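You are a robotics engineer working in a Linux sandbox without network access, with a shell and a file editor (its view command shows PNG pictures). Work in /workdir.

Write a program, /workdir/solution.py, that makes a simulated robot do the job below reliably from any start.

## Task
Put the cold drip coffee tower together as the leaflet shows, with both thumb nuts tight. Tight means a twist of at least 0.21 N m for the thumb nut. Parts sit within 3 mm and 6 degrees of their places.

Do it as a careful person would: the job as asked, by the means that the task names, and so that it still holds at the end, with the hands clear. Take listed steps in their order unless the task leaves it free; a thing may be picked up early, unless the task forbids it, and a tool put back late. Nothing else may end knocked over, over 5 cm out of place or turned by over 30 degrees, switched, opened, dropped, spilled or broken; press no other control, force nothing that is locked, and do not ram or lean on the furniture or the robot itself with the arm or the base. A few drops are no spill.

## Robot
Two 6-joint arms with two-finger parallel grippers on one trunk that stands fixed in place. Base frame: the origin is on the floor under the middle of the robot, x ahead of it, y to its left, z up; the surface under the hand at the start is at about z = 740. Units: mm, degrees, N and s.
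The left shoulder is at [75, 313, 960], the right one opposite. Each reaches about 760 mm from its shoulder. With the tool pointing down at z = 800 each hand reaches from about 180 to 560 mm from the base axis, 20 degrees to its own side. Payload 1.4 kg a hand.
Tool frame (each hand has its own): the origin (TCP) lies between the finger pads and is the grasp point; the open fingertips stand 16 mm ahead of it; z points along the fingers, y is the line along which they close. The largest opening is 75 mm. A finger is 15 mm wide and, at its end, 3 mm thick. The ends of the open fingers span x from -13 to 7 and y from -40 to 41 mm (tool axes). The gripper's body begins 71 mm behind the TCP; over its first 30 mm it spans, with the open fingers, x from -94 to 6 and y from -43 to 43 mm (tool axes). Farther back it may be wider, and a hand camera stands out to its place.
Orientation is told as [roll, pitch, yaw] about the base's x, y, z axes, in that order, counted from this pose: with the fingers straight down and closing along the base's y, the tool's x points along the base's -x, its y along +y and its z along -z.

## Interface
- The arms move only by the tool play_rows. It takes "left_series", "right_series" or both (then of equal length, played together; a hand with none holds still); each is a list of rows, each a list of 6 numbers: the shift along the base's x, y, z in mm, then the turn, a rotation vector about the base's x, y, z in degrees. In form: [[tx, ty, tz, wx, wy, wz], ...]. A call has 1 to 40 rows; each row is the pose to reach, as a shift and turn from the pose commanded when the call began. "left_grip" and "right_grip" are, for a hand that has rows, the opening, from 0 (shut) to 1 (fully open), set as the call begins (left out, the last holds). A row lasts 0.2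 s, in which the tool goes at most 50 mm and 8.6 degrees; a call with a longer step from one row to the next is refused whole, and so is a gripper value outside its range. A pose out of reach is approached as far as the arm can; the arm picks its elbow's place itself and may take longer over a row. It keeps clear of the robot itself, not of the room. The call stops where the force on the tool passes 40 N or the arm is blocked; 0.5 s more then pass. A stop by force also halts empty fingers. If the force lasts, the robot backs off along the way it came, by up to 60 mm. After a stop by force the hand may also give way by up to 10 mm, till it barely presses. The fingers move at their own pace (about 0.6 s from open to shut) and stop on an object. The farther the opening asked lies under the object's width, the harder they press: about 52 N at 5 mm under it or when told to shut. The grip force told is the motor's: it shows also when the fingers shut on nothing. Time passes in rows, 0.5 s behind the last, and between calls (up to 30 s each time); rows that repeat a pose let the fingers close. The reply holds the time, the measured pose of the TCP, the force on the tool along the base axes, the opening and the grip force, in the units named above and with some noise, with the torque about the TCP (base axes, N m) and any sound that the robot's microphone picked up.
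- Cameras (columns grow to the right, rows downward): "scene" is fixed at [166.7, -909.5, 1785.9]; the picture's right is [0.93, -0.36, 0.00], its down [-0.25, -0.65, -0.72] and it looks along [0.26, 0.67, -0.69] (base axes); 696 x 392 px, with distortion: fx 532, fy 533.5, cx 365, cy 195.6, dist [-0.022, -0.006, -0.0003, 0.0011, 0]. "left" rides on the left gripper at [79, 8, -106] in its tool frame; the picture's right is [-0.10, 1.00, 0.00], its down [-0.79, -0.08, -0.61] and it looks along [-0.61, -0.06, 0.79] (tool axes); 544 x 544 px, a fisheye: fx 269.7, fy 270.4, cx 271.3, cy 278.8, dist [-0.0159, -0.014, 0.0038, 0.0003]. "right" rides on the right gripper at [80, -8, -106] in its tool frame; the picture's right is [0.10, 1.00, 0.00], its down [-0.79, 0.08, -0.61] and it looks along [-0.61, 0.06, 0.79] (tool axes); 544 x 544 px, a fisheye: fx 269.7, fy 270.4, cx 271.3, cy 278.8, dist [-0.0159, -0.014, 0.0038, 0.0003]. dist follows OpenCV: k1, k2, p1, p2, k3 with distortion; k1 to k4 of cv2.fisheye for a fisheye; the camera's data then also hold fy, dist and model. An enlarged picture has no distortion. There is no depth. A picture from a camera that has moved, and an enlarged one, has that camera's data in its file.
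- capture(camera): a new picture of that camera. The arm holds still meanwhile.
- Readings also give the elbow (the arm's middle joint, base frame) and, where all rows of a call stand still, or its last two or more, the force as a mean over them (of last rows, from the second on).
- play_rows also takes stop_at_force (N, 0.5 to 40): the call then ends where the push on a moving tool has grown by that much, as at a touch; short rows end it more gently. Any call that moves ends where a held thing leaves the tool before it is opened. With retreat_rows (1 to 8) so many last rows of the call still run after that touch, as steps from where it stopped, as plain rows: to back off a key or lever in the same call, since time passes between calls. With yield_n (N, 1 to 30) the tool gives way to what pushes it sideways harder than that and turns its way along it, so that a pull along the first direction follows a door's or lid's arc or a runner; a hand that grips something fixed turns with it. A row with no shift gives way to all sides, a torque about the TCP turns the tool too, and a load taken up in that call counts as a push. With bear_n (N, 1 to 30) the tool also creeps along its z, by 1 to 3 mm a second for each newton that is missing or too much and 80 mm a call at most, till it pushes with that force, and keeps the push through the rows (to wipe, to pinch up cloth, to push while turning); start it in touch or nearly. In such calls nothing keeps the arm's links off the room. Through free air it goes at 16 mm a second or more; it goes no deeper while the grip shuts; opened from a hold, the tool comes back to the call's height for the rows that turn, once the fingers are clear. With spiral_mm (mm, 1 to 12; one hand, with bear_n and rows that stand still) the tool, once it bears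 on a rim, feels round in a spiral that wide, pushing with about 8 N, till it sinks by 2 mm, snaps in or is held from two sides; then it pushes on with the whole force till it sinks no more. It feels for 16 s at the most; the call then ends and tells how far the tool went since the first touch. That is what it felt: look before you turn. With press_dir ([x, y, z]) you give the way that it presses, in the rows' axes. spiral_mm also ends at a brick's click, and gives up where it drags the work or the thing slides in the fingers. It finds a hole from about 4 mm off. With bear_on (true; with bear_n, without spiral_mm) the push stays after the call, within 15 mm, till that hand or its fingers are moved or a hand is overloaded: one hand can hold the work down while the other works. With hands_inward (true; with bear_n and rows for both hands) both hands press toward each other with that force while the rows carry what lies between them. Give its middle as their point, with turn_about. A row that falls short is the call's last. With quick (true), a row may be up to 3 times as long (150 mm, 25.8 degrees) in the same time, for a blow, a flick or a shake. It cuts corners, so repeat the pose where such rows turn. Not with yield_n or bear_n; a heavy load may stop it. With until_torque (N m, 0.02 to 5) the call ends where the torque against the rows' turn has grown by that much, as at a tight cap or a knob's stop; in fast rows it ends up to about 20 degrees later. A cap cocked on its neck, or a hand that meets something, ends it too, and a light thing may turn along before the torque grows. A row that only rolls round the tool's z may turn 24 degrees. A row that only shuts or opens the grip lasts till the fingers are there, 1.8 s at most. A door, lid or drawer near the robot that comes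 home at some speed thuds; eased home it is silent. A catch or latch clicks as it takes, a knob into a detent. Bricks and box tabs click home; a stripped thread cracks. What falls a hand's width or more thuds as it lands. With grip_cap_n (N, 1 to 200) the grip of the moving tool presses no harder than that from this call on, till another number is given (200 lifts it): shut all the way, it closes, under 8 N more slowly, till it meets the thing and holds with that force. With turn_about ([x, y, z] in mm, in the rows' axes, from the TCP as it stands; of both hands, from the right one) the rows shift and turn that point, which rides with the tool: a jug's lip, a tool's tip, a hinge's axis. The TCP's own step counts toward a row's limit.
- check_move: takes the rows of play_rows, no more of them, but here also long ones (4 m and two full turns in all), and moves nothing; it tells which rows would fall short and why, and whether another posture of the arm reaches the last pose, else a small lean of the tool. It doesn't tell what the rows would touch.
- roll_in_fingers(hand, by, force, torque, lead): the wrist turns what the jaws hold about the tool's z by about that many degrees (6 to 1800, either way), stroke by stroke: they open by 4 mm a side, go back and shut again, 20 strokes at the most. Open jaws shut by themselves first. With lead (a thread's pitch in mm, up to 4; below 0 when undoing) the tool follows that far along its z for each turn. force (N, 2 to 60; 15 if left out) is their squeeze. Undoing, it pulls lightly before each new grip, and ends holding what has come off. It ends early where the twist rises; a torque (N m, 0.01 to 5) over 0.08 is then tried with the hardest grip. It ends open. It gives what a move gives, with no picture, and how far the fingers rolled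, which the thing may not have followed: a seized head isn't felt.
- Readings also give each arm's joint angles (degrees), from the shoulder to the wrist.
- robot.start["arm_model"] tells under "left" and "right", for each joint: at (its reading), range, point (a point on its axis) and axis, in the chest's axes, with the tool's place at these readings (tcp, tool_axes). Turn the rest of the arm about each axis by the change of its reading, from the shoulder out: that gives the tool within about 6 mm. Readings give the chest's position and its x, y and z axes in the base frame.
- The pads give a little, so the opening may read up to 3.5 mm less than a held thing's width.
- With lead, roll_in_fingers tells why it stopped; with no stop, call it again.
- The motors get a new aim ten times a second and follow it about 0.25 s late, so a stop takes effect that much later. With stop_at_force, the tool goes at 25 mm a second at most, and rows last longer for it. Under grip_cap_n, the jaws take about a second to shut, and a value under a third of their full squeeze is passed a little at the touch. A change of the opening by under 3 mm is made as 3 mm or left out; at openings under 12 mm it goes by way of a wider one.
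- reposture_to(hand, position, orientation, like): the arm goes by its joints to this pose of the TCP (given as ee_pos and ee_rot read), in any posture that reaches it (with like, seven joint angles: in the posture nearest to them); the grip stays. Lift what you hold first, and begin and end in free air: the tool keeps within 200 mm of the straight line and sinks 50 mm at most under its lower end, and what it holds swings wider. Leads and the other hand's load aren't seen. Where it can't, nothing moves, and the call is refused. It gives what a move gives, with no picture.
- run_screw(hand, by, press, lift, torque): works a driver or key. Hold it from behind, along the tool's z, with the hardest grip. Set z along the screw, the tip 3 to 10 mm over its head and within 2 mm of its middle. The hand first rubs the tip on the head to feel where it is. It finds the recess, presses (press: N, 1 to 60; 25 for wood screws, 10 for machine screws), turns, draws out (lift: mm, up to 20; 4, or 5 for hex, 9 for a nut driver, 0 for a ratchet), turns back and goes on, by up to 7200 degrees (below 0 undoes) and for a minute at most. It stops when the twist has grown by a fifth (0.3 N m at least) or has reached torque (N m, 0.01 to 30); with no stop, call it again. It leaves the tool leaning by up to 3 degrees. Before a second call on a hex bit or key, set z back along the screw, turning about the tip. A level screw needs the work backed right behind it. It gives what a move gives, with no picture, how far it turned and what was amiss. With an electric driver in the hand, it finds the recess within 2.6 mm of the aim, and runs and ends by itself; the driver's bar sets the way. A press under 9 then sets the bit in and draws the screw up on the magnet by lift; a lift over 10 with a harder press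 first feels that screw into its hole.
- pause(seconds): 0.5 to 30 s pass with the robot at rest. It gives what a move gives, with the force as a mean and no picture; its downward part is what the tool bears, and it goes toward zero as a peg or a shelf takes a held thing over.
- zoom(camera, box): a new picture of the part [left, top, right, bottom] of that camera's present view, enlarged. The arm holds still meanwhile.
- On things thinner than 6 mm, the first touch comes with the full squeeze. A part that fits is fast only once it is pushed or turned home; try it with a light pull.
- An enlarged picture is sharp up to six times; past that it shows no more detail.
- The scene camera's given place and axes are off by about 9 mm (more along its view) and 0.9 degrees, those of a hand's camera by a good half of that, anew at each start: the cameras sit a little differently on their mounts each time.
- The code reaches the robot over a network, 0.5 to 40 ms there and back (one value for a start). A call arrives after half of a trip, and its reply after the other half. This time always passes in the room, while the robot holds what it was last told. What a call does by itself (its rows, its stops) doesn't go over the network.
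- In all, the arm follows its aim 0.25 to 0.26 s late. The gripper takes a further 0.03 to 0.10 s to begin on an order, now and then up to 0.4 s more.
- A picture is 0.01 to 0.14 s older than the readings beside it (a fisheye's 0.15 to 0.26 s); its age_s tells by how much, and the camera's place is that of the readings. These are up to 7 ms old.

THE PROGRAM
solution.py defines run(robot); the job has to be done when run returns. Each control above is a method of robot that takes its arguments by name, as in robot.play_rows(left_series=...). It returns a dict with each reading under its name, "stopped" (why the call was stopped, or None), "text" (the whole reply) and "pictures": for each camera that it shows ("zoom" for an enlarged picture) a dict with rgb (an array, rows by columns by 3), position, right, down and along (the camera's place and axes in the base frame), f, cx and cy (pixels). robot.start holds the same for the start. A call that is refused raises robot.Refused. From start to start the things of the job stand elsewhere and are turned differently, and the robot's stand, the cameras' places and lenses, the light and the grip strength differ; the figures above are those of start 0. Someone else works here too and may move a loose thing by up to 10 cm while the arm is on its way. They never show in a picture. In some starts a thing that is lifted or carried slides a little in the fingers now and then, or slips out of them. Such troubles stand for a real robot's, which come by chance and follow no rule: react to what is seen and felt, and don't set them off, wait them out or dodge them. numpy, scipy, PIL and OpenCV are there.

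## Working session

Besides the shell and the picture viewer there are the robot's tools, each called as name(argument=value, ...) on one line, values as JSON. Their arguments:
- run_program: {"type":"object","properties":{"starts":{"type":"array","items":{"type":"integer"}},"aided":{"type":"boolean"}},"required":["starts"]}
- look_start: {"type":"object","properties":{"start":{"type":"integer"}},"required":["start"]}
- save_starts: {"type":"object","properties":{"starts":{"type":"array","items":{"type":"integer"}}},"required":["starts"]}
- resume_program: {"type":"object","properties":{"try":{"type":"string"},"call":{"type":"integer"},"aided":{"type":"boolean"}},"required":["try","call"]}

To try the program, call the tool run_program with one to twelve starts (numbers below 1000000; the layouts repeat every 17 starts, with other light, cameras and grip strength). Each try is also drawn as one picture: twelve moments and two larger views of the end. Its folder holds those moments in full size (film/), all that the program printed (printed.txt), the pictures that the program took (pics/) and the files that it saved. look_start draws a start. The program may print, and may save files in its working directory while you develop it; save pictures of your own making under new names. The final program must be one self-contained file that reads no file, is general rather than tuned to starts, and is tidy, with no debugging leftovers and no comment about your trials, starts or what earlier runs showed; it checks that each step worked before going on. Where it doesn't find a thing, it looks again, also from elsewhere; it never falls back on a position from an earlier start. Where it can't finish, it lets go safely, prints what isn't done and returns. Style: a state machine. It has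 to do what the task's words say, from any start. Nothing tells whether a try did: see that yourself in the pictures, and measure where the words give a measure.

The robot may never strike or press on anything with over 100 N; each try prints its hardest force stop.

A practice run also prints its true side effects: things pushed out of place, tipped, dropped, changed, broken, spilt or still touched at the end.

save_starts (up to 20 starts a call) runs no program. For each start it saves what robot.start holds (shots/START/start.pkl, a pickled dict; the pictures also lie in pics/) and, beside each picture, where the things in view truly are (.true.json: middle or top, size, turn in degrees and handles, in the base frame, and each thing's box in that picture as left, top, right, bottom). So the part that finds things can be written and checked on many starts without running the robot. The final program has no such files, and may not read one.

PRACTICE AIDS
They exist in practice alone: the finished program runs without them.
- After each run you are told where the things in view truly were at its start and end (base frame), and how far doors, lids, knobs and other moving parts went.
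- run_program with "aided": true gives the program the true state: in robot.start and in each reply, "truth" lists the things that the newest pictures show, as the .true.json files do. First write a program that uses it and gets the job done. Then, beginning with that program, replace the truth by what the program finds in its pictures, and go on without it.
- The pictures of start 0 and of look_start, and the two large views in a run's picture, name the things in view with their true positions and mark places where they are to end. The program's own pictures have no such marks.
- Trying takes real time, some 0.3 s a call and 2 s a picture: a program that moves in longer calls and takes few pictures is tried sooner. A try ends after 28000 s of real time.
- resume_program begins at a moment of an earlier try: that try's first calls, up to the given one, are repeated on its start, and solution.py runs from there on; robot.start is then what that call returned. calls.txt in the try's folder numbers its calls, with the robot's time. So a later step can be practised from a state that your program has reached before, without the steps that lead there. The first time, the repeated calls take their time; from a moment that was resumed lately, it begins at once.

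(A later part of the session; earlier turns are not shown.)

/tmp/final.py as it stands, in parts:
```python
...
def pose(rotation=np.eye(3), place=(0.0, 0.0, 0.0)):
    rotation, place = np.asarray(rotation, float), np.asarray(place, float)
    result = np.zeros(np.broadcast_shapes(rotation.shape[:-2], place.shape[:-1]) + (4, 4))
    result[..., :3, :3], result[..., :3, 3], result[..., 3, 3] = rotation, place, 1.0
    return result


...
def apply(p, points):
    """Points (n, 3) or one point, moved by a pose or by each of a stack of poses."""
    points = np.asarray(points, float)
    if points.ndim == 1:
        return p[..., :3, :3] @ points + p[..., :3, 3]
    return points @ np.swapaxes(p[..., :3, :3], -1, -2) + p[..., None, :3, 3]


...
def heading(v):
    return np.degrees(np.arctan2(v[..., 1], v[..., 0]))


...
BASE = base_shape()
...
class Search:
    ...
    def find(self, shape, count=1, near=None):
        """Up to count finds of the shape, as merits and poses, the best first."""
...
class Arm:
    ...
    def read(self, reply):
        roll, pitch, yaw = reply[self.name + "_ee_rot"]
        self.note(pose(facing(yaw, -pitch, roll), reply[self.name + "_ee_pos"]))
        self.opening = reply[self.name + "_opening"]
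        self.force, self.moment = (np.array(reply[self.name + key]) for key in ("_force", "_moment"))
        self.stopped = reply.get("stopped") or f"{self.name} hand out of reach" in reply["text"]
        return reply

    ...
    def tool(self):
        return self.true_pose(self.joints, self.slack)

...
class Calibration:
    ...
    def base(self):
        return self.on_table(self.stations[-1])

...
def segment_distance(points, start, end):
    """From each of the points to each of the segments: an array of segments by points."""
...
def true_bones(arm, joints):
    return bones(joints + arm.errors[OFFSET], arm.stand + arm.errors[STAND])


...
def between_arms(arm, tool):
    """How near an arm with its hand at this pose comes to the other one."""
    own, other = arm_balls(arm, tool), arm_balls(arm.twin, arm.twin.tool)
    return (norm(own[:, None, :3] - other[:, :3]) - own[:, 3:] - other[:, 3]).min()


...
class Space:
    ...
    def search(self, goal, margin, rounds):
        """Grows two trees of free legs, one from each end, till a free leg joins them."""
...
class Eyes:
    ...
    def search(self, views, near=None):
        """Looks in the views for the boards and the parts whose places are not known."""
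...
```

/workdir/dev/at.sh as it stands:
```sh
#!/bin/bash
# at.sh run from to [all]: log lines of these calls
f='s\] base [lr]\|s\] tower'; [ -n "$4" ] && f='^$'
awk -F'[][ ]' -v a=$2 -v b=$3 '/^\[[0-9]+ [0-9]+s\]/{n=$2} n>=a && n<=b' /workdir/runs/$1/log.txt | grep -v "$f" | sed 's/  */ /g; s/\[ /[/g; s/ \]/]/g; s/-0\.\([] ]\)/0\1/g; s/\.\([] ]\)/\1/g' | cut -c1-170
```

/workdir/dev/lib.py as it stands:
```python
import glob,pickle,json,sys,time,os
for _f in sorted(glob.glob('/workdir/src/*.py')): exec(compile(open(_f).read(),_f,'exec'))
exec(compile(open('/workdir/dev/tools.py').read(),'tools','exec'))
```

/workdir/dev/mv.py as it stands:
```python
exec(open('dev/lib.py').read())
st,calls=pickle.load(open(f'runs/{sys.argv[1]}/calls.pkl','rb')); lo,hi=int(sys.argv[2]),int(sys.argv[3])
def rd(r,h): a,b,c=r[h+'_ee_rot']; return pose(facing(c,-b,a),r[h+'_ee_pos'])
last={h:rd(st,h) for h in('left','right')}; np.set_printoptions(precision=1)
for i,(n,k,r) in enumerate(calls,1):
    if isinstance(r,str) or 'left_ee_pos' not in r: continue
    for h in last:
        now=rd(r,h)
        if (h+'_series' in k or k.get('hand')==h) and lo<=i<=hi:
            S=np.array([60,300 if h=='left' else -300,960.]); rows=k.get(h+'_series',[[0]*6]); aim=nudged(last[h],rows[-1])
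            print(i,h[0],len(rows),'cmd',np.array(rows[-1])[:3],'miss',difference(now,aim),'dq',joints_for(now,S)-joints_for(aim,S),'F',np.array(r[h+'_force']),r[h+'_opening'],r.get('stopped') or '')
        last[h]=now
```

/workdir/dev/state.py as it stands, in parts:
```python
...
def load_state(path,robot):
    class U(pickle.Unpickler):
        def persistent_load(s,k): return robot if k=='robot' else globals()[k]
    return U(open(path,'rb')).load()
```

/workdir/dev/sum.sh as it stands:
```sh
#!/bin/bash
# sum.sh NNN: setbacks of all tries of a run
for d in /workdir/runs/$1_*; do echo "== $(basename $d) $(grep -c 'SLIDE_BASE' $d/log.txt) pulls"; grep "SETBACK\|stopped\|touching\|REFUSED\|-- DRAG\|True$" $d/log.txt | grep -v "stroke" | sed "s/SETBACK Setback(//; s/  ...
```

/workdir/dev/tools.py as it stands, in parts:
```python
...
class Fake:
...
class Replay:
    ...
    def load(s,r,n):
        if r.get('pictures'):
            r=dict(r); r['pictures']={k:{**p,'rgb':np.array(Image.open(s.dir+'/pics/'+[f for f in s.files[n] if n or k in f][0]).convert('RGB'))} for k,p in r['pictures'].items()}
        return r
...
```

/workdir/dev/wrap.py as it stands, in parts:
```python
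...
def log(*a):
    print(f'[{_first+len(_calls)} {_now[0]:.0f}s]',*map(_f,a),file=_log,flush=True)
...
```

View /workdir/runs/039_start36/film.png

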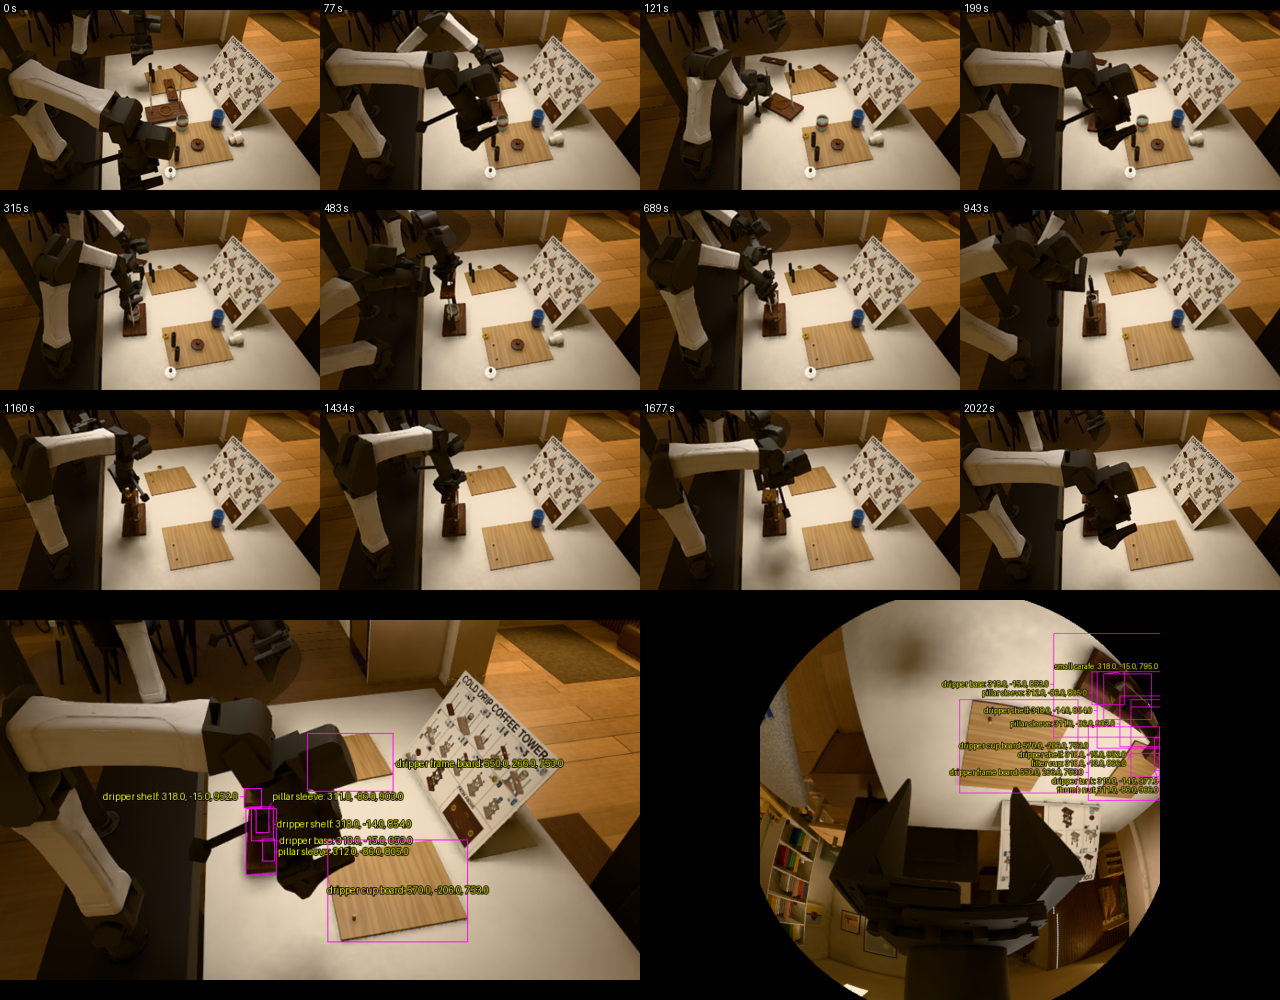

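```bash
cd /workdir; sed -i 's/grep -v "stroke"/grep -v "stroke\\|torque grew"/' dev/sum.sh; bash dev/sum.sh 039; bash dev/at.sh 039_start42 715 730 | head -30
```

```text
== 039_start36 4 pulls
[118 31s] move shelf 16.06 [534.9 173.1 755.1] 0.23 to [343. 522. 740.] 0.0 True
[564 548s] move lid 15.84 [578.4 -215.7 763.1] 1.38 to [391. -429. 740.] 0.0 True
[584 598s] move filter cup 36.68 [756.2 -220.4 768.2] 68.33 to [286. -295. 756.9] 70.0 True
[900 879s] 'the fingers have missed the shelf') 
[932 907s] 'the fingers have missed the shelf') 
[964 935s] 'the fingers have missed the shelf') 
[988 946s] -- DRAG
[1033 994s] 'the fingers have missed the shelf') 
[1067 1022s] stopped play_rows stopped in row 4 (left hand): the held thing left the tool; the commanded pose is now the measured 
[1067 1022s] 'the left hand was stopped') 
[1072 1026s] 'the shelf is not where it was') 
[1097 1038s] -- DRAG
[1210 1113s] 'the shelf has slipped out of the fingers') 
== 039_start41 3 pulls
[116 34s] move sieve 15.71 [432. -141.2 765.9] 17.22 to [394. -411. 740.] 0.0 True
[463 394s] 'the tower is not where it was') 
[883 768s] -- DRAG
[924 819s] 'the fingers have missed the shelf') 
[1033 912s] 'the shelf has slipped out of the fingers') 
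== 039_start42 4 pulls
[199 164s] stopped play_rows stopped in row 25 (left hand): the held thing left the tool; the commanded pose is now the measured o
[199 164s] 'the left hand was stopped') 
[336 272s] 'there is no free way') 
[470 419s] 'the fingers have missed the shelf') 
[503 452s] 'the fingers have missed the shelf') 
[589 536s] move filter cup 28.34 [339.6 -327.7 769.5] 70.63 to [501. -111. 756.9] 70.0 True
[696 638s] 'there is no free way') 
[699 639s] 'there is no free way') 
[702 642s] 'there is no free way') 
[705 645s] 'there is no free way') 
[708 648s] 'there is no free way') 
[711 651s] 'there is no free way') 
[714 654s] 'there is no free way') 
[717 657s] 'there is no free way') 
[720 660s] 'there is no free way') 
[723 663s] 'there is no free way') 
[726 666s] 'there is no free way') 
== 039_start43 3 pulls
[117 30s] move thumb nut 16.43 [441.5 -139.2 750.9] 12.02 to [340. -270. 740.] 0.0 True
[519 409s] 'the fingers have missed the shelf') 
[557 444s] 'the fingers have missed the shelf') 
[589 470s] 'the fingers have missed the shelf') 
[613 481s] -- DRAG
[655 526s] 'the fingers have missed the shelf') 
[772 616s] 'the shelf has slipped out of the fingers') 
[1378 1264s] move thumb nut 22.1 [420.5 228.3 753.2] 43.92 to [337. 270. 740.] 0.0 True
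[1390 1298s] stopped play_rows stopped in row 6 (left hand): the held thing left the tool; the commanded pose is now the measured 
[1390 1298s] 'the thumb nut has slipped out of the fingers') 
== 039_start44 5 pulls
[116 31s] move thumb nut 16.07 [373.9 -45.7 750.] 0.88 to [478. 207. 740.] 0.0 True
[370 316s] stopped play_rows stopped in row 4 (right hand): the arm was blocked (forearm on something outside); the commanded pose
[370 316s] 'the right hand was stopped') 
[459 360s] stopped play_rows stopped in row 4 (right hand): the arm was blocked (forearm on something outside); the commanded pose
[459 360s] 'the right hand was stopped') 
[546 398s] stopped play_rows stopped in row 4 (right hand): the arm was blocked (forearm on something outside); the commanded pose
[546 398s] 'the right hand was stopped') 
== 039_start46 3 pulls
[117 26s] move thumb nut 20.55 [487.5 -23.9 754.1] 51.59 to [400. -399. 740.] 0.0 True
[953 686s] 'the fingers have missed the shelf') 
[986 720s] 'the fingers have missed the shelf') 
[1019 752s] 'the fingers have missed the shelf') 
[1041 762s] -- DRAG
[1082 812s] 'the fingers have missed the shelf') 
[1458 1305s] move thumb nut 27.18 [412.6 262.4 754.8] 92.3 to [335.2 268. 742.4] 15.0 True
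[715 657s] -- CHOOSE
[715 657s] -- TAKE
[715 657s] move sieve 8.87 [502.3 -439.7 771.5] 0.32 to [302.9 -3.3 864] 0.0 False
[717 657s] SETBACK Setback('there is no free way') 
[717 657s] -- RECOVER
[718 660s] -- CHOOSE
[718 660s] -- TAKE
[718 660s] move sieve 9.2 [502.3 -439.7 771.5] 0.32 to [302.9 -3.3 864] 0.0 False
[720 660s] SETBACK Setback('there is no free way') 
[720 660s] -- RECOVER
[721 663s] -- CHOOSE
[721 663s] -- TAKE
[721 663s] move sieve 9.47 [502.3 -439.7 771.5] 0.32 to [302.9 -3.3 864] 0.0 False
[723 663s] SETBACK Setback('there is no free way') 
[723 663s] -- RECOVER
[724 666s] -- CHOOSE
[724 666s] -- TAKE
[724 666s] move sieve 9.79 [502.3 -439.7 771.5] 0.32 to [302.9 -3.3 864] 0.0 False
[726 666s] SETBACK Setback('there is no free way') 
[726 666s] -- GIVE_UP
[726 666s] -- FINISH
```

```bash
cd /workdir && cat > dev/sg.sh <<'E'
#!/bin/bash
# shelf grips of a run
for d in /workdir/runs/$1_*; do echo "== $(basename $d)"; grep -A3 "take shelf" $d/log.txt | grep "take shelf\|gripped\|arrived" | sed 's/  */ /g; s/\[ /[/g; s/ \]/]/g' | awk '/take shelf/{printf "\n%s %s p%s q%s |", $1,$5,$7,$8; next} {$1="";$2=""; printf "%s",$0} END{print ""}' | cut -c1-150; done
E
bash dev/sg.sh 039; bash dev/at.sh 039_start44 325 375 | cut -c1-200;  python3 - <<'E'
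import pickle
st,c=pickle.load(open('/workdir/runs/039_start42/calls.pkl','rb'))
for i in (334,335,694,695): print(i+1,c[i][0],c[i][2]['text'][:600])
E
```

```text
== 039_start36

[122 left p22.0 q0.86 |  arrived [0.6 0.8 1.6 0.1 0. -0.]  gripped 26.8 [0.1 0.7 1.2 0.2 0.1 -0.2]
[479 left p22.0 q0.87 |  arrived [0.3 -0. 0.5 -0.1 0. -0.1]  gripped 25.3 [0.1 -0.8 -0.4 -0.2 -0. -0.1]
[895 left p36.0 q0.87 |  arrived [0.3 0.5 -0.2 -0. -0.1 0.]  gripped 75.0 [4.7 0.8 3. 0.2 -0.9 0.1]
[927 left p30.0 q0.87 |  arrived [0.4 0.4 -1.9 0.1 -0.2 0.]  gripped 75.0 [4.1 1.3 2.2 0.8 -1.1 0.1]
[959 left p30.0 q0.83 |  arrived [-0.3 0.4 -2.9 0.1 0.1 -0.1]  gripped 32.6 [0.2 -0.1 -1.7 -0.1 0. 0.1]
[992 left p34.0 q0.85 |  arrived [0.9 -0. 0.6 0.2 -0.1 -0.]
[1025 left p22.0 q0.83 |  arrived [-0.2 0.1 1.3 0. 0.1 0.]  gripped 31.2 [1.8 -0. 0.5 -0. -0.5 0.1]
[1062 left p22.0 q0.85 |  arrived [0. 0.1 -1.6 -0.1 0.2 0.]  gripped 75.0 [2.3 1.5 2. 0.6 -0.5 0.]
[1072 left p22.0 q0.25 |
[1101 left p34.0 q0.85 |  arrived [0.1 -1.1 0.8 -0.1 -0.1 -0.]
[1133 left p22.0 q0.74 |  arrived [-1.1 -0.1 -1.3 0.1 0. 0.1]  gripped 29.5 [1. -0. -0.3 -0. -0.4 0.2]
== 039_start41

[549 left p22.0 q0.86 |  arrived [0.7 0.4 0.3 0.1 -0.2 0.1]  gripped 26.9 [0.6 -0.3 0. -0.2 0.2 0.1]
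[887 left p40.0 q0.81 |  arrived [0.9 0. 0.2 0.1 -0.2 -0.1]
[919 left p30.0 q0.81 |  arrived [0.1 -0.7 -0.8 0.1 -0.1 -0.2]  gripped 30.4 [3.1 0.6 1.4 0.2 -0.9 0.1]
[951 left p30.0 q0.84 |  arrived [0.4 -0.5 0.3 -0. -0.2 0.]  gripped 27.3 [1.4 0.9 0.6 0. -0.4 0.]
== 039_start42

[464 left p22.0 q0.82 |  arrived [-0.7 0. -1.9 -0. 0.1 0.1]  gripped 32.3 [2.9 -1.3 3.8 0. -1. -0.3]
[498 left p22.0 q0.82 |  arrived [0.1 0.2 0.1 -0.2 0.2 0.1]  gripped 30.3 [0.6 1.1 0.1 -0.1 -0. 0.1]
[530 left p12.0 q0.82 |  arrived [-0.4 0.7 -0.1 0. -0. 0.2]  gripped 28.2 [-1.2 0.1 -0.3 0. 0.4 0.1]
== 039_start43

[514 left p22.0 q0.85 |  arrived [-0.6 0.2 0.2 -0.2 0. -0.]  gripped 33.2 [6.3 -0.8 5.3 -1.8 -1.3 0.2]
[548 left p22.0 q0.84 |  arrived [-1.2 -0.6 -2.6 -0.1 -0. 0.]  gripped 31.9 [0.4 1.4 0.4 -0.2 0. 0.]
[584 left p30.0 q0.85 |  arrived [0.8 0.3 -0.6 -0. -0.4 -0.]  gripped 30.7 [1.3 -0.5 0.4 0. -0.4 0.2]
[617 left p34.0 q0.76 |  arrived [-0.1 -0.6 0.1 -0.1 -0.2 -0.1]
[650 left p22.0 q0.88 |  arrived [-0.8 0.4 -1. -0.1 0.2 -0.]  gripped 32.5 [6.2 -0.4 3.4 0.2 -1.2 -0.]
[682 left p22.0 q0.83 |  arrived [0.7 -0.1 0.9 -0.1 -0.2 -0.2]  gripped 27.9 [2.6 -1. 1.1 -0.2 -0.3 -0.]
[1071 left p36.0 q0.88 |  arrived [0.2 -0.3 0.6 -0. -0.1 -0.3]  gripped 29.8 [2.8 0.5 2.2 -0.3 -0.6 0.3]
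== 039_start44

[852 left p30.0 q0.85 |  arrived [0.2 -0.3 -3.6 -0. -0.1 0.1]  gripped 28.4 [0.4 -0.3 -0.3 -0.2 -0.2 -0.3]
[1303 left p36.0 q0.86 |  arrived [-0.2 0.3 -1.1 0.2 0.1 0.2]  gripped 23.1 [0.7 0.1 1.9 -0.1 0. 0.1]
== 039_start46

[476 left p22.0 q0.84 |  arrived [0.1 0.6 1. 0.3 -0.1 0.4]  gripped 25.4 [1. 0.2 0.3 0. -0.4 0.1]
[946 left p30.0 q0.85 |  arrived [-0.1 -0.8 0.1 -0.2 -0. -0.1]  gripped 75.0 [3.2 -0.1 5.1 0.1 -0.5 -0.4]
[981 left p30.0 q0.84 |  arrived [0.2 0.4 -0.2 0.2 0.2 0.2]  gripped 33.1 [1.4 1.4 1.3 0.1 -0.2 0.4]
[1014 left p30.0 q0.8 |  arrived [0.8 -0.1 -1.6 0. -0.2 -0.1]  gripped 74.5 [2.5 -0. 2.4 0. -0.6 -0.1]
[1045 left p34.0 q0.85 |  arrived [-0.4 -0.1 1.3 0. -0. -0.3]
[1077 left p22.0 q0.79 |  arrived [-0.1 -1. 0.6 0.2 -0.2 -0.2]  gripped 31.1 [0. 0.3 0.3 0.1 0.2 0.1]
[1110 left p22.0 q0.84 |  arrived [-0.2 -0.9 -0.1 0.1 0.1 0.]  gripped 28.9 [-0.4 0.2 -0.1 0.1 0.1 -0.2]
[336 300s] held [0.64, 0.77] [0.76, 0.47] [0.3 -0.1 0.4 0 -0.1] [0.9 -0.3 1.6] [-0.5 3 0.6] 54.3
[336 300s] line up [-2 -4 -2.3 -0.6 0.5 0]
[351 305s] held [0.63, 0.77] [0.76, 0.48] [0 0.1 -0.1 0.1 0] [0.9 -0.3 1.7] [-0.5 2.8 0.5] 54.3
[351 305s] line up [-2 -1.1 -1.8 -0.6 0.4 0]
[366 311s] held [0.64, 0.76] [0.75, 0.48] [0.4 -0.1 0.5 0 -0.1] [0.6 -0.2 1.2] [-0.6 3.5 0.7] 54.3
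[366 311s] line up [-0.6 1.5 -2.5 0 0 0]
[370 316s] stopped play_rows stopped in row 4 (right hand): the arm was blocked (forearm on something outside); the commanded pose is now the measured one
[370 316s] SETBACK Setback('the right hand was stopped') 
[370 316s] -- RECOVER
[371 317s] -- CHOOSE
[371 317s] -- LINE_UP
335 zoom 3.70 times; it has an f, cx and cy of its own
336 zoom 5.43 times; it has an f, cx and cy of its own
695 play_rows t: 637.5
left_ee_pos: [362.6, 328.5, 1018.0]
left_ee_rot: [-0.2, -17.8, 0.2]
left_force: [0.3, 0.3, -0.2]
left_moment: [-0.04, -0.02, 0.01]
left_opening: 74.8
left_gripper_force: 0.1
left_joint angles: [-5.7, 0.6, 0.0, 94.8, 66.8, 88.1, -5.2]
left_elbow: [82.9, 302.1, 1224.0]
right_ee_pos: [288.6, 7.1, 925.1]
right_ee_rot: [0.0, 21.7, 169.0]
right_force: [-0.1, -0.4, -0.5]
right_moment: [0.02, 0.01, 0.03]
right_opening: 74.5
right_gripper_force: 0.0
right_joint angles: [68.6, 18.6, 0.0, 102.0, 55.3, 111.3, -101.2]
right_elbow: [98.0, -203.0, 1210.1]
left joints allow a turn about the tool's z 
696 check_move right hand would fall short: row 28 (row 28: joint 6 at its end (1 is at the shoulder); short by 16.0 mm and 238.0 degrees; another posture of the arm reaches the last pose)
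```

```bash
cd /workdir && for d in runs/037_* runs/039_*; do echo "== $d $(grep 'fingers left' $d/log.txt | cut -d' ' -f5-| sed 's/  */ /g')"; awk '/take shelf/{t=$0;f=1} f&&/ gripped/{g=$4} f&&/s\] held/{split(t,a,"["); print $1,"take [" a[3],"open",g,"held",substr($0,index($0,"held")+4); f=0}' $d/log.txt | sed 's/  */ /g; s/\[ /[/g; s/ \]/]/g' | cut -c1-125; done
```

```text
== runs/037_start0 0.88 [ 3.5 0.4 1. -0.1 0. -0.1]
[455 take [1.5 -0.9 -5.6 -0.6 -0.6 -0.8] open 25.0 held [0.74, 0.78] [0.8, 0.83] [0.6 -0.7 -1.7 -0.1 0.2] [0.2 -0.1 0.4] [-0.
[892 take [-3.1 0.5 -4.6 0. -0.3 0.2] open 25.2 held [0.75, 0.68] [0.83, 0.71] [3.3 -1.2 -2.3 0.1 -0.6] [-0.5 0.2 0.2] [-0.2 
== runs/037_start10 0.88 [-0.8 -0.9 1.7 0.2 0.1 -0. ]
[655 take [-3.8 6.8 -1.7 -0.3 -0.5 -3.3] open 25.7 held [0.85, 0.79] [0.79, 0.87] [0.5 0.5 0.4 0. 0.3] [-0.1 0.1 -0.1] [-0.6 
[1074 take [1.9 0.3 -2.2 0.1 0. -3.4] open 32.0 held [0.66, 0.76] [1.0, 1.0] [-10.1 -5.2 -13.5 -5. 21.] [6. 4. 6.9] [-1.2 -0.
== runs/037_start13 0.88 [ 5.7 -6.2 -1.4 -0.9 0.5 -0.2]
[442 take [-0.9 0.1 -4.1 -0.2 -0.5 -0.3] open 25.7 held [0.84, 0.77] [0.78, 0.86] [0.5 1.4 0.5 0.1 -0.2] [0.4 -0.3 -0.3] [-0.
[827 take [-1.6 0.8 -4.5 -0.2 -0.2 -0.7] open 27.1 held [0.85, 0.79] [0.79, 0.87] [0.8 -0.2 -2.2 0.1 0.3] [-0.2 0.1 0.2] [-0.
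== runs/037_start2 0.89 [ 4.3 -2.4 -6.4 -0.5 0.7 -0.2]
[110 take [-2.1 -4. -1.9 -0.5 -0.2 -0.2] open 26.2 held [0.8] [0.8] [0.2 -0.5 0.4 0.3 0.7] [0. 0. 0.] 26.4
[466 take [-3.8 0.2 -1.2 0.8 0.4 -0.1] open 25.9 held [0.8, 0.77] [0.77, 0.87] [1.3 -0.6 -1.6 0. 0.2] [-0.5 0.2 0.8] [-0.4 0.
== runs/037_start4 0.9 [ 1. -4.6 -2.2 -0.7 0.5 -0.1]
[474 take [0.9 1.7 -3.6 0.1 -0.3 -0.2] open 25.5 held [0.85, 0.81] [0.8, 0.82] [0.7 0.6 -0.4 -0. 0.3] [-0.9 0.2 0.7] [-0.4 -0
[847 take [2.5 3.6 -3.5 0.3 -0.5 -0.1] open 25.5 held [0.85, 0.81] [0.79, 0.84] [0.7 1.6 0.5 0.1 0.3] [-0.1 0.1 0.1] [-0.3 -0
== runs/037_start5 0.9 [-3.7 -3. 1.7 -0.2 0.2 -0.4]
[486 take [5.3 5.5 -4.1 -0.5 -0.1 -4.] open 27.6 held [0.82, 0.74] [0.79, 0.83] [0.4 1.9 -1.2 0.2 0.4] [-0.4 0.4 0.3] [-0.6 -
[915 take [10.5 -2.6 -6.2 0.3 -0.3 -3.4] open 23.9 held [0.75, 0.75] [0.68, 0.78] [-0.3 1.4 0.3 0.5 -0.3] [-0.2 0.4 -0.2] [-1
== runs/037_start8 0.89 [-5.3 2.6 4.7 -0. 0.7 0.1]
[703 take [0.4 1.6 -4.9 -0.2 -0. -0.1] open 25.8 held [0.75, 0.77] [0.82, 0.79] [0.3 -0.1 0. 0.1 0.3] [-0.4 0.3 -0.3] [-0.3 -
[1316 take [0.3 1.1 -3. -0.4 -0.1 -0.3] open 24.5 held [0.75, 0.69] [0.81, 0.68] [-1.2 -0.6 -0.6 0.5 0.2] [1. 0.2 -0.1] [-0.4
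== runs/039_start36 0.9 [ 2.3 1.4 -0.5 0.3 -0.1 -0.4]
[131 take [-1.8 -2.6 -3. -0.6 -0.2 -0.2] open 26.8 held [0.79] [0.81] [-1.1 -1.2 0.5 0.1 0.2] [0. 0. 0.] 27.1
[501 take [-0.2 3.5 -0.4 0.9 0.3 -0.3] open 25.3 held [0.81, 0.76] [0.78, 0.85] [0.6 -0.7 -2.3 0.3 0.1] [-1.1 0.8 1.5] [-0.7 
[1151 take [-3.2 0.1 -4.9 0.3 0.2 0.1] open 29.5 held [0.83, 0.75] [0.71, 0.85] [-0. -0.7 -2.9 0.3 0.2] [0.1 -0.3 -0.2] [-0.9
== runs/039_start41 0.89 [-7.9 -2.8 -1.7 0.3 0.5 -0.5]
[572 take [-2.6 0.3 -1.1 0.1 -0.2 0.1] open 26.9 held [0.8, 0.78] [0.79, 0.83] [-1.1 -0.9 -0.9 -0.2 0.4] [-0.7 0. 0.8] [-0.2 
[973 take [-0.8 -0.9 -3.3 0.5 0.1 0.2] open 27.3 held [0.85, 0.75] [0.7, 0.83] [1.3 -1.5 -2.2 0.5 0.2] [-0.3 1.1 1.] [-0.1 0.
== runs/039_start42 0.89 [ 4.1 -6.9 -4.2 0.2 0. -0.3]
[550 take [0.2 1.4 -4. -0.3 -0.1 0.1] open 28.2 held [0.79, 0.77] [0.73, 0.85] [-1.2 -0.8 -2.6 0.6 0.3] [-0.8 0.5 0.7] [-0.1 
== runs/039_start43 0.86 [0.8 0.6 2.4 0.3 0.8 0.1]
[702 take [0. -0.3 -1.9 0. -0.1 0.2] open 27.9 held [0.83, 0.77] [0.83, 0.78] [0.1 -0.6 -0.8 0. 0.1] [0.3 -0.1 -0.3] [0.5 0.5
[1092 take [3.3 -2.4 -2.3 0.4 0.1 -0.5] open 29.8 held [0.83, 0.71] [0.84, 0.75] [1.8 1.6 0.7 0.1 -0.1] [-0.6 -0.1 0.1] [0.3 
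== runs/039_start44 0.9 [-6.6 3.2 3.5 0.6 0.6 -0.2]
[873 take [0.1 5.7 0.3 -0.5 -0.6 -3.4] open 28.4 held [0.86, 0.77] [0.8, 0.87] [0.9 -0.8 0.3 0.2 0.3] [-0.5 0.4 0.] [-1.4 -2.
[1325 take [7. -0.1 -2.5 -0.2 -0.3 -3.5] open 23.1 held [0.83, 0.78] [0.8, 0.68] [2.2 1.1 3.3 0.6 -1.] [1.8 0.3 -0.5] [-0.4 -
== runs/039_start46 0.87 [-0.2 0.7 -0.9 -0. 0.3 -0.2]
[498 take [1.9 2.1 -4.2 0.4 -0.1 -0.5] open 25.4 held [0.81, 0.77] [0.81, 0.83] [0.7 -0.4 -0.7 -0.1 0.] [0. -0.1 0.5] [-0.5 0
[1130 take [-2.4 -0.7 -5.5 0.2 0.1 0.1] open 28.9 held [0.82, 0.76] [0.8, 0.87] [-0. 1.1 -4.6 0. 0.1] [0.1 -0.1 -0.] [-0.3 -0
```

```bash
cd /workdir && for d in runs/039_start{36,42,43,46}; do echo == $d; grep "take shelf\|s\] gripped\|found shelf\|s\] boards" $d/log.txt | awk '/boards/{print} /found/{printf "   found z %s\n",$0} /take shelf/{t=$0;f=1} f&&/ gripped/{split(t,a,"["); print $1,"take [" a[3],"open",$4; f=0}'| sed 's/  */ /g; s/\[ /[/g; s/ \]/]/g' | cut -c1-90 | head -14; done
```

```text
== runs/039_start36
[118 31s] boards [575.1 -196.1 89.6] [548.1 274.8 95.2]
 found z [118 31s] found shelf 0.84 [658.2 314.3 755.8] 0.25 -57.76
 found z [118 31s] found shelf 0.83 [534.9 173.1 755.1] 0.23 -92.25
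[126 take [-1.8 -2.6 -3. -0.6 -0.2 -0.2] open 26.8
[483 take [-0.2 3.5 -0.4 0.9 0.3 -0.3] open 25.3
[898 take [-2.4 -2.2 -10.5 0.2 0.4 -0.5] open 75.0
 found z [923 890s] found shelf 0.85 [648.3 302.9 754.4] 0.37 -20.23
[930 take [-2.6 -0.5 -8.4 0. 0.1 0.2] open 75.0
 found z [955 917s] found shelf 0.85 [646. 295.3 754.5] 0.34 -38.71
[962 take [-2.5 -0.1 -7.4 -0.1 0.2 0.2] open 32.6
 found z [988 946s] found shelf 0.86 [647.4 295.6 754.6] 0.48 -27.33
 found z [1021 973s] found shelf 0.85 [573.3 297.2 754.5] 0.3 -45.82
[1031 take [-3.7 -0.9 -6.5 0.2 0.1 -0.] open 31.2
 found z [1058 1006s] found shelf 0.83 [573.6 297. 754.4] 0.26 -15.32
== runs/039_start42
[117 29s] boards [518.7 -411.1 91.7] [507.2 97.9 85.]
 found z [117 29s] found shelf 0.8 [632. 50.6 754.] 0.11 -47.95
 found z [117 29s] found shelf 0.8 [531.9 144.9 754.3] 0.2 -72.27
[468 take [-7.1 0.2 -4.8 -0.4 -0.1 -0.1] open 32.3
 found z [494 431s] found shelf 0.81 [525.4 142.5 754.1] 0.13 1.88
[501 take [1.5 2.8 -4. -0.2 -0.2 -0.] open 30.3
 found z [526 461s] found shelf 0.82 [526.4 145.4 754.1] 0.08 -36.07
[533 take [0.2 1.4 -4. -0.3 -0.1 0.1] open 28.2
== runs/039_start43
[117 30s] boards [568.8 -253.2 93.1] [568. 208.4 93.8]
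 found z [117 30s] found shelf 0.81 [568.1 207.8 755.1] 0.66 -82.21
 found z [117 30s] found shelf 0.78 [672.3 185.8 754.7] 0.29 166.24
[517 take [-0.7 -0.4 -4.1 -0.4 -0.2 -1.] open 33.2
 found z [544 421s] found shelf 0.83 [572.9 209.3 754.3] 0.17 -78.45
[555 take [0.9 -1. -3.2 0.1 -0.2 -0.] open 31.9
 found z [580 452s] found shelf 0.83 [573.4 210.9 754.4] 0.28 -62.63
[587 take [-0.8 0.2 -3.7 0.1 -0.2 0.1] open 30.7
 found z [613 481s] found shelf 0.83 [574.7 210.6 754.3] 0.21 -65.8
 found z [646 507s] found shelf 0.81 [523.2 219.4 754.4] 0.22 -61.66
[653 take [0.7 -1.1 -2.6 -0.1 -0.2 0.] open 32.5
 found z [678 534s] found shelf 0.82 [527.5 217.9 754.5] 0.31 -59.71
[685 take [0. -0.3 -1.9 0. -0.1 0.2] open 27.9
[1074 take [3.3 -2.4 -2.3 0.4 0.1 -0.5] open 29.8
== runs/039_start46
[117 26s] boards [561. 310.3 90.1] [545. -147.6 85.5]
 found z [117 26s] found shelf 0.82 [646.8 247.4 757.4] 0.32 -105.38
 found z [117 26s] found shelf 0.8 [561.3 309.8 757.6] 0.3 -121.35
[481 take [1.9 2.1 -4.2 0.4 -0.1 -0.5] open 25.4
[951 take [1.7 2.1 -11.8 0.6 0.5 -0.4] open 75.0
 found z [977 696s] found shelf 0.85 [643.5 252.3 754.6] 0.69 -67.78
[984 take [-2.8 0. -9.9 0.2 0.2 0.2] open 33.1
 found z [1010 730s] found shelf 0.86 [641.3 254.9 754.9] 0.84 -67.95
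[1017 take [-2.2 0. -8.8 -0. -0. 0.2] open 74.5
 found z [1041 762s] found shelf 0.85 [636.8 248.2 754.6] 0.72 -73.08
 found z [1073 792s] found shelf 0.84 [556.1 253.2 754.7] 0.72 -71.2
[1080 take [-0.6 -0.8 -5.1 0. -0.2 0.] open 31.1
 found z [1106 824s] found shelf 0.85 [557.1 254.5 754.7] 0.79 -74.63
[1113 take [-2.4 -0.7 -5.5 0.2 0.1 0.1] open 28.9
```

```bash
cd /workdir && export OMP_NUM_THREADS=1 OPENBLAS_NUM_THREADS=1; cat > dev/t4.py <<'E'
exec(open('dev/lib.py').read())
import re
E=[];rows={}
for d in sorted(glob.glob('runs/03[679]_start*')):
    f=sorted(glob.glob(d+'/state_*'),key=lambda s:int(s.split('_')[-1][:-4]))
    if len(f)<20: continue
    job=load_state(f[-1],Fake({})); E+=[a.errors for a in job.arms]
    for l in open(d+'/log.txt'):
        m=re.search(r'take (.*) (left|right) pitch (\S+) (\S+) \S+ \[(.*?)\] \[(.*?)\]',l)
        if m and float(m[4])>.55: rows.setdefault(m[1],[]).append(np.r_[np.array(m[5].split(),float)[:3],np.array(m[6].split(),float)])
E=np.array(E); np.set_printoptions(precision=2,linewidth=200,suppress=True); print(E.mean(0)); print(E.std(0))
for k,v in rows.items():
    v=np.array(v); print(k,len(v),v[:,:3].mean(0),v[:,:3].std(0),'shoulder',v[:,4].mean().round(),'elbow',v[:,5].mean().round())
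v=np.vstack(list(rows.values()))
for lo in range(20,150,20):
    s=v[(v[:,5]>=lo)&(v[:,5]<lo+20)]
    if len(s): print(lo,len(s),s[:,:3].mean(0),s[:,:3].std(0))
E
python3 dev/t4.py
```

```text
[ 0.37  0.12  0.29  0.2  -0.08 -0.27 -0.08 -0.03 -0.02  0.01 -0.08 -0.01  0.44  0.4   0.41 -0.   -0.    0.75  0.84  1.67 -1.29 -0.02 -0.08  0.36]
[0.72 0.28 0.35 2.36 1.25 1.67 0.04 0.03 0.03 0.02 0.03 0.03 0.3  0.21 0.16 4.68 1.82 2.13 3.15 3.38 4.12 0.36 0.29 0.84]
thumb nut 39 [-0.57 -1.01 -2.52] [3.48 2.42 3.34] shoulder 33.0 elbow 117.0
carafe 17 [-1.01 -1.36  2.5 ] [1.34 2.53 1.83] shoulder 46.0 elbow 82.0
sleeve 65 [-0.46  0.11 -3.18] [3.57 5.51 2.3 ] shoulder 24.0 elbow 146.0
shelf 57 [-0.43  0.44 -4.21] [2.87 2.03 2.68] shoulder 54.0 elbow 75.0
filter cup 18 [ 1.44 -2.65 -3.88] [4.44 3.51 2.93] shoulder 54.0 elbow 77.0
sieve 15 [ 2.83 -2.16 -5.89] [1.92 3.47 2.33] shoulder 37.0 elbow 103.0
tank 15 [-0.75 -2.73 -4.65] [2.26 3.02 2.56] shoulder 56.0 elbow 76.0
lid 15 [ 1.53 -3.29 -3.16] [4.21 4.87 2.86] shoulder 32.0 elbow 117.0
20 2 [ 5.85  0.6  -5.2 ] [1.15 0.7  2.7 ]
40 26 [ 0.06 -1.44 -4.39] [3.41 3.95 4.03]
60 41 [-0.59 -0.75 -3.39] [2.65 2.68 3.57]
80 50 [ 0.28 -1.41 -3.56] [3.24 2.78 3.58]
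100 24 [ 0.15 -1.21 -2.14] [3.9  4.43 3.43]
120 31 [-0.17 -0.95 -2.37] [2.89 4.69 1.98]
140 66 [-0.19 -0.12 -3.13] [3.84 4.77 2.36]
```

```bash
cd /workdir && export OMP_NUM_THREADS=1 OPENBLAS_NUM_THREADS=1; bash dev/at.sh 039_start44 268 323 | cut -c1-150;  bash dev/at.sh 039_start44 366 660 | grep -v "held\|line up\|support" | cut -c1-130 | head -50; python3 dev/mv.py 039_start44 367 370; cat > dev/t1.py <<'E'
exec(open('dev/lib.py').read())
job=load_state('runs/039_start44/state_370.pkl',Fake({})); room=job.room; arm=job.arms[1]
print(arm.joints,arm.tool[:3,3],room.base.pose[:3,3],heading(room.base.pose[:3,0]))
pts=apply(room.base.pose,BASE.skin)
for a,b in true_bones(arm,arm.joints[None]):
    d=segment_distance(pts,a,b); print(a,b,d.min(),pts[d.argmin()])
print(between_arms(arm,arm.tool))
E
python3 dev/t1.py
```

```text
[269 256s] search base left 0.57
[277 262s] search base right 0.68
[282 266s] -- CHOOSE
[282 266s] -- TAKE
[282 266s] move carafe 9.08 [502.5 -365.9 779.3] 13.85 to [305.6 12.8 762] 0.0 False
[286 270s] take carafe right pitch 0.0 0.65 1.0 [-1.5 -3.4 2.5 0.5 -0.7 -4.4] [1.4 49.6 80.4 50 12.8 -71.8]
[290 276s] arrived [-0.4 0.4 0.7 0.1 0.3 0.3]
[291 277s] gripped 54.3 [-0.6 -0.7 -1.7 0.1 0.3 0.2]
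[292 279s] -- LINE_UP
[306 288s] held [0.64, 0.75] [0.77, 0.44] [-2.1 0.8 -3.7 0.3 -0.6] [1.1 -0.3 2.2] [-0.3 2.2 0.3] 54.3
[306 288s] line up [-0.7 5.4 -15 -0.1 0.7 0]
[321 294s] held [0.64, 0.74] [0.76, 0.46] [0 0 0.1 0.1 0] [1.1 -0.4 2] [-0.3 1.7 0.3] 54.3
[321 294s] line up [-1.5 -4.2 -2.1 -0.8 0.3 0]
[370 316s] stopped play_rows stopped in row 4 (right hand): the arm was blocked (forearm on something outside); the commanded pose
[370 316s] SETBACK Setback('the right hand was stopped') 
[370 316s] -- RECOVER
[371 317s] -- CHOOSE
[371 317s] -- LINE_UP
[458 359s] -- INSERT
[459 360s] stopped play_rows stopped in row 4 (right hand): the arm was blocked (forearm on something outside); the commanded pose
[459 360s] SETBACK Setback('the right hand was stopped') 
[459 360s] -- RECOVER
[462 363s] -- CHOOSE
[462 363s] -- LINE_UP
[545 396s] -- INSERT
[546 398s] stopped play_rows stopped in row 4 (right hand): the arm was blocked (forearm on something outside); the commanded pose
[546 398s] SETBACK Setback('the right hand was stopped') 
[546 398s] -- RECOVER
[549 401s] -- CHOOSE
[549 401s] -- SET_DOWN
[561 430s] set down [0.9 0.7 -1.2] [-1.2 0 -3.8 0.1 -0.1 0.1]
[564 434s] -- CHOOSE
[564 434s] -- SLIDE_BASE
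[564 434s] pull right 1 [309.9 19 100.8] [322.9 11.3 89.1]
[569 440s] near 0.7 0.5 [5.6 5.2 0.3 0.3 0.4 -2.6]
[572 446s] gripped 7.7 [-0.4 1.2 -0.1 0.3 0.3 0.7]
[573 448s] pulled [-12.4 8.1 -0.3 0.5 0.9 2.9] [-1.4 3.1 -0.2]
[574 450s] pulled [-0.9 1.2 -0.3 0.5 1 2.7] [0.2 2.1 0] 7.7
[576 453s] expected [322.2 12.4] 89.1
[581 462s] -- FIND_BASE
[586 466s] search base left 0.55
[594 472s] search base right 0.63
[599 476s] -- CHOOSE
[599 476s] -- TAKE
[599 476s] move carafe 5.15 [340 -270 773] 0.0 to [320.7 8.3 762] 0.0 False
[603 479s] take carafe right pitch 20.0 0.64 1.0 [1.2 -0.2 0.6 -0.2 -0.2 2.9] [4.6 12 139.7 11.3 -2.5 -3.4]
[605 483s] arrived [1 -0.2 0.4 0.1 0 -0.3]
[606 485s] gripped 54.3 [0.1 0.4 -0.2 0.1 0.1 -0.2]
[607 487s] -- LINE_UP
367 r 2 cmd [-1.   1.8 -2.3] miss [ 1.2  0.5  2.1  0.2 -0.1 -0.2] dq [-0.1 -0.1 -0.3  0.3 -0.   0.1] F [-1.3 -2.4  7.6] 54.3 
368 r 2 cmd [-1.1 -0.7 -1.6] miss [ 1.8  1.6  1.2  0.5 -0.3 -0. ] dq [-0.1 -0.2 -0.  -0.4 -0.  -0.1] F [-1.  -1.7  7.8] 54.3 
369 r 2 cmd [-1.9 -1.7 -1.2] miss [ 2.8  2.9  0.6  0.8 -0.7  0.1] dq [-0.  -0.2  0.2 -1.1  0.1 -0.1] F [-0.1 -1.8  7.8] 54.3 
370 r 4 cmd [-2.8 -3.  -0.6] miss [ 5.6  6.9  4.9  1.8 -1.1 -0.6] dq [-0.2 -0.4 -0.6 -1.1 -0.2  0.5] F [-0.1  0.9  0.9] 54.3 stopped in row 4 (right hand): the arm was blocked (forearm on something outside); the commanded pose is now the measured one
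[  55.55   32.86   96.87   51.9    -1.72 -105.8 ] [312.74  18.49 832.49] [305.61  12.05 740.  ] 94.13391772639062
[[  65.61 -282.22  956.59]] [[ 143.06 -165.1  1180.15]] 276.7492109165211 [307.81 -59.98 966.  ]
[[ 143.06 -165.1  1180.15]] [[ 269.29   25.75 1073.96]] 125.20710624058937 [300.64  80.87 966.  ]
[[ 269.29   25.75 1073.96]] [[270.15  27.06 999.98]] 70.56296860503622 [300.64  80.87 966.  ]
[[270.15  27.06 999.98]] [[231.55 -31.31 998.49]] 70.56296860503689 [300.64  80.87 966.  ]
56.11015155279356
```

```bash
cd /workdir && export OMP_NUM_THREADS=1 OPENBLAS_NUM_THREADS=1; cat > dev/pl.py <<'E'
import re,sys,glob,numpy as np
for d in sorted(sum((glob.glob(f'/workdir/runs/{r}_*') for r in sys.argv[1:]),[])):
    cur=None; out=[]
    for l in open(d+'/log.txt'):
        v=[np.array(x.split(),float) for x in re.findall(r'\[([-\d. ]+)\]',l[l.find(']'):])]
        if 's] pull ' in l: cur=dict(arm=l.split()[3][0],rod=l.split()[4],a=v[0],b=v[1],note='')
        elif cur and 's] pulled' in l: cur['miss']=v[0]
        elif cur and 'SETBACK' in l: cur['note']='SETBACK'
        elif cur and 's] base ' in l: cur['got']=v[0]
        elif cur and 'got' in cur and 'CHOOSE' in l:
            e=cur['got']-cur['b']; e[2]=(e[2]+90)%180-90
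            out.append(f"{cur['arm']}{cur['rod']:>2} {cur['a'].round().astype(int)}->{cur['b'].round().astype(int)} err {e.round().astype(int)} hand {cur.get('miss',np.zeros(6))[[0,1,5]].round().astype(int)} {cur['note']}"); cur=None
    print(d[14:]); print('\n'.join(re.sub(' +',' ',o) for o in out))
E
python3 dev/pl.py 039; bash dev/at.sh 039_start42 190 200;  bash dev/at.sh 039_start42 320 345 | cut -c1-120; bash dev/at.sh 039_start41 440 490 all | cut -c1-120
```

```text
039_start36
r-1 [478 2 3]->[349 106 -38] err [-10 -15 -8] hand [-2 5 -5] 
l 1 [339 91 -46]->[320 5 -87] err [ 43 -8 -22] hand [ 2 -2 6] 
l 1 [ 363 -2 -110]->[ 340 -36 -117] err [ 37 -26 -32] hand [ 2 -3 3] 
r-1 [ 377 -62 -148]->[325 -5 -89] err [-5 -8 -5] hand [-1 0 -4] 
039_start41
l-1 [478 41 29]->[344 -84 43] err [ -2 -6 -14] hand [-5 -6 4] 
r 1 [343 -90 30]->[319 12 86] err [25 -2 17] hand [ 0 1 -5] 
l-1 [344 10 103]->[328 5 87] err [-4 0 2] hand [-1 -1 0] 
039_start42
l 1 [ 492 -166 90]->[ 331 -164 168] err [-6 58 31] hand [1 1 5] 
l-1 [ 324 -106 -160]->[ 285 -140 172] err [-2 -6 9] hand [ 0 -3 5] 
l 1 [ 283 -146 -179]->[301 12 97] err [ -5 -40 11] hand [0 0 0] SETBACK
l 1 [296 -28 109]->[311 -5 92] err [-6 0 5] hand [-5 -1 -3] 
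039_start43
l-1 [479 -5 16]->[ 349 -106 38] err [ 1 17 6] hand [6 1 6] 
r 1 [350 -89 44]->[324 -5 90] err [18 2 9] hand [ 0 1 -5] 
l-1 [342 -3 98]->[329 5 86] err [-6 -3 3] hand [-1 -2 -1] 
039_start44
l-1 [ 476 -245 13]->[ 326 -178 -23] err [18 24 19] hand [9 5 5] 
l 1 [ 344 -154 -4]->[ 252 -147 -3] err [ -2 -10 7] hand [-5 -2 5] 
l 1 [ 250 -157 4]->[306 64 76] err [-29 3 -24] hand [-5 0 -2] 
l-1 [277 66 52]->[316 5 96] err [-10 8 -2] hand [-3 -3 -2] 
r 1 [310 19 101]->[323 11 89] err [-2 -3 2] hand [-1 1 3] 
039_start46
r 1 [478 92 167]->[361 129 163] err [-13 -34 -24] hand [ 2 -2 -7] 
l-1 [348 95 139]->[323 5 91] err [ 30 -3 -15] hand [ 0 -4 6] 
r 1 [352 2 76]->[331 -5 96] err [-7 2 -1] hand [-3 3 2] 
[195 153s] near 0.63 0.78 [5.3 -5.5 3.4 -1.7 0.1 0.2]
[198 159s] gripped 7.8 [-0.3 -0.9 1.4 -0.1 0.3 -0.2]
[199 164s] stopped play_rows stopped in row 25 (left hand): the held thing left the tool; the commanded pose is now the measured one
[199 164s] SETBACK Setback('the left hand was stopped') 
[199 164s] -- RECOVER
[320 264s] down 0.0 [0.2 0.1 3] [0 0 -2.9 -0.3 0.1 0.1] [1.5 2 -1] 54.4
[321 266s] down -4.0 [1 -1.1 0.8] [-0.9 -0.8 -4.8 -0.4 0.3 0.2] [0.3 -0.4 0.7] 54.4
[322 267s] down -12.4 [0.9 -1 -7.8] [-0.8 -0.7 -4.5 -0.2 0.1 0] [-0.6 0.1 0.1] 54.4
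[324 269s] seated [1.2 -0.9 -0.6] [-0.2 0 -3 0 -0.1 0] [-1.3 -1.3 1]
[326 272s] -- CHECK
[336 272s] over [0.68, 0.68] [0.94, 0.61] [-0.5 0 1.8 0 0.1] [0.4 4.6 1.6 -0.7 -0.1]
[336 272s] check carafe 0.68 [0.7 -1 -0.3] 0.05
[336 272s] -- CHOOSE
[336 272s] -- TAKE
[336 272s] move sleeve 7.31 [409 106.6 791] 0.16 to [292.6 68.1 762] 0.0 False
[336 272s] SETBACK Setback('there is no free way') 
[336 272s] -- RECOVER
[337 281s] -- CHOOSE
[337 281s] -- TAKE
[337 281s] move sleeve 8.37 [409 106.6 791] 0.16 to [292.6 68.1 762] 0.0 False
[343 291s] take sleeve left pitch 70.0 0.84 1.0 [-12.2 2.3 1.4 -0.8 -0.8 -2.7] [-37.6 29.5 153.7 -69.5 -23.2 -9.4]
[441 365s] tower right 0.45 0.5 [-4.3 0.2 14.6 0.1 -0.2 1.2]
[441 365s] base right 0.45 0.5 [338.1 -19.1 80.8] [-3.2 0.5 11.7 -0.1 0.2 1]
[443 365s] over [0.71, 0.78] [0.96, 0.92] [0.6 -0.3 0.3 0.1 0.4] [1.1 0.1 1.7 -0.7 -0.3]
[443 365s] check sleeve 0.78 [0.3 -0.8 1] 0.34
[443 365s] -- CHOOSE
[443 365s] -- TAKE
[443 365s] move sleeve 7.13 [458.6 325.1 795.1] 0.07 to [349.5 52 762] 0.0 False
[447 374s] take sleeve left pitch 72.0 0.79 1.0 [-2 -2.7 -2.3 1.1 -1.5 -1.2] [-12.9 29.4 148.9 -65 -44.3 -18]
[449 378s] arrived [0.7 0 0.9 -0.1 -0.4 0.2]
[450 380s] gripped 18.7 [0.7 -0.5 0.3 -0.1 -0.4 -0.1]
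[451 382s] -- LINE_UP
[463 394s] tower right 0.38 0.57 [5.9 -4.9 0.3 0.3 -0.3 -3.6]
[463 394s] SETBACK Setback('the tower is not where it was') 
[463 394s] -- RECOVER
[464 396s] -- CHOOSE
[464 396s] -- FIND_BASE
[473 407s] search base left 0.62
[476 407s] base left 0.69 0.88 [305.7 -23.5 106] [-0.1 0.4 0.5 -0.1 0 0]
[481 416s] search base right 0.64
[484 416s] base right 0.73 0.89 [305.6 -23.4 105.9] [0 -0.6 0.4 0.2 0 -0.1]
[486 422s] -- CHOOSE
[486 422s] -- LINE_UP
```

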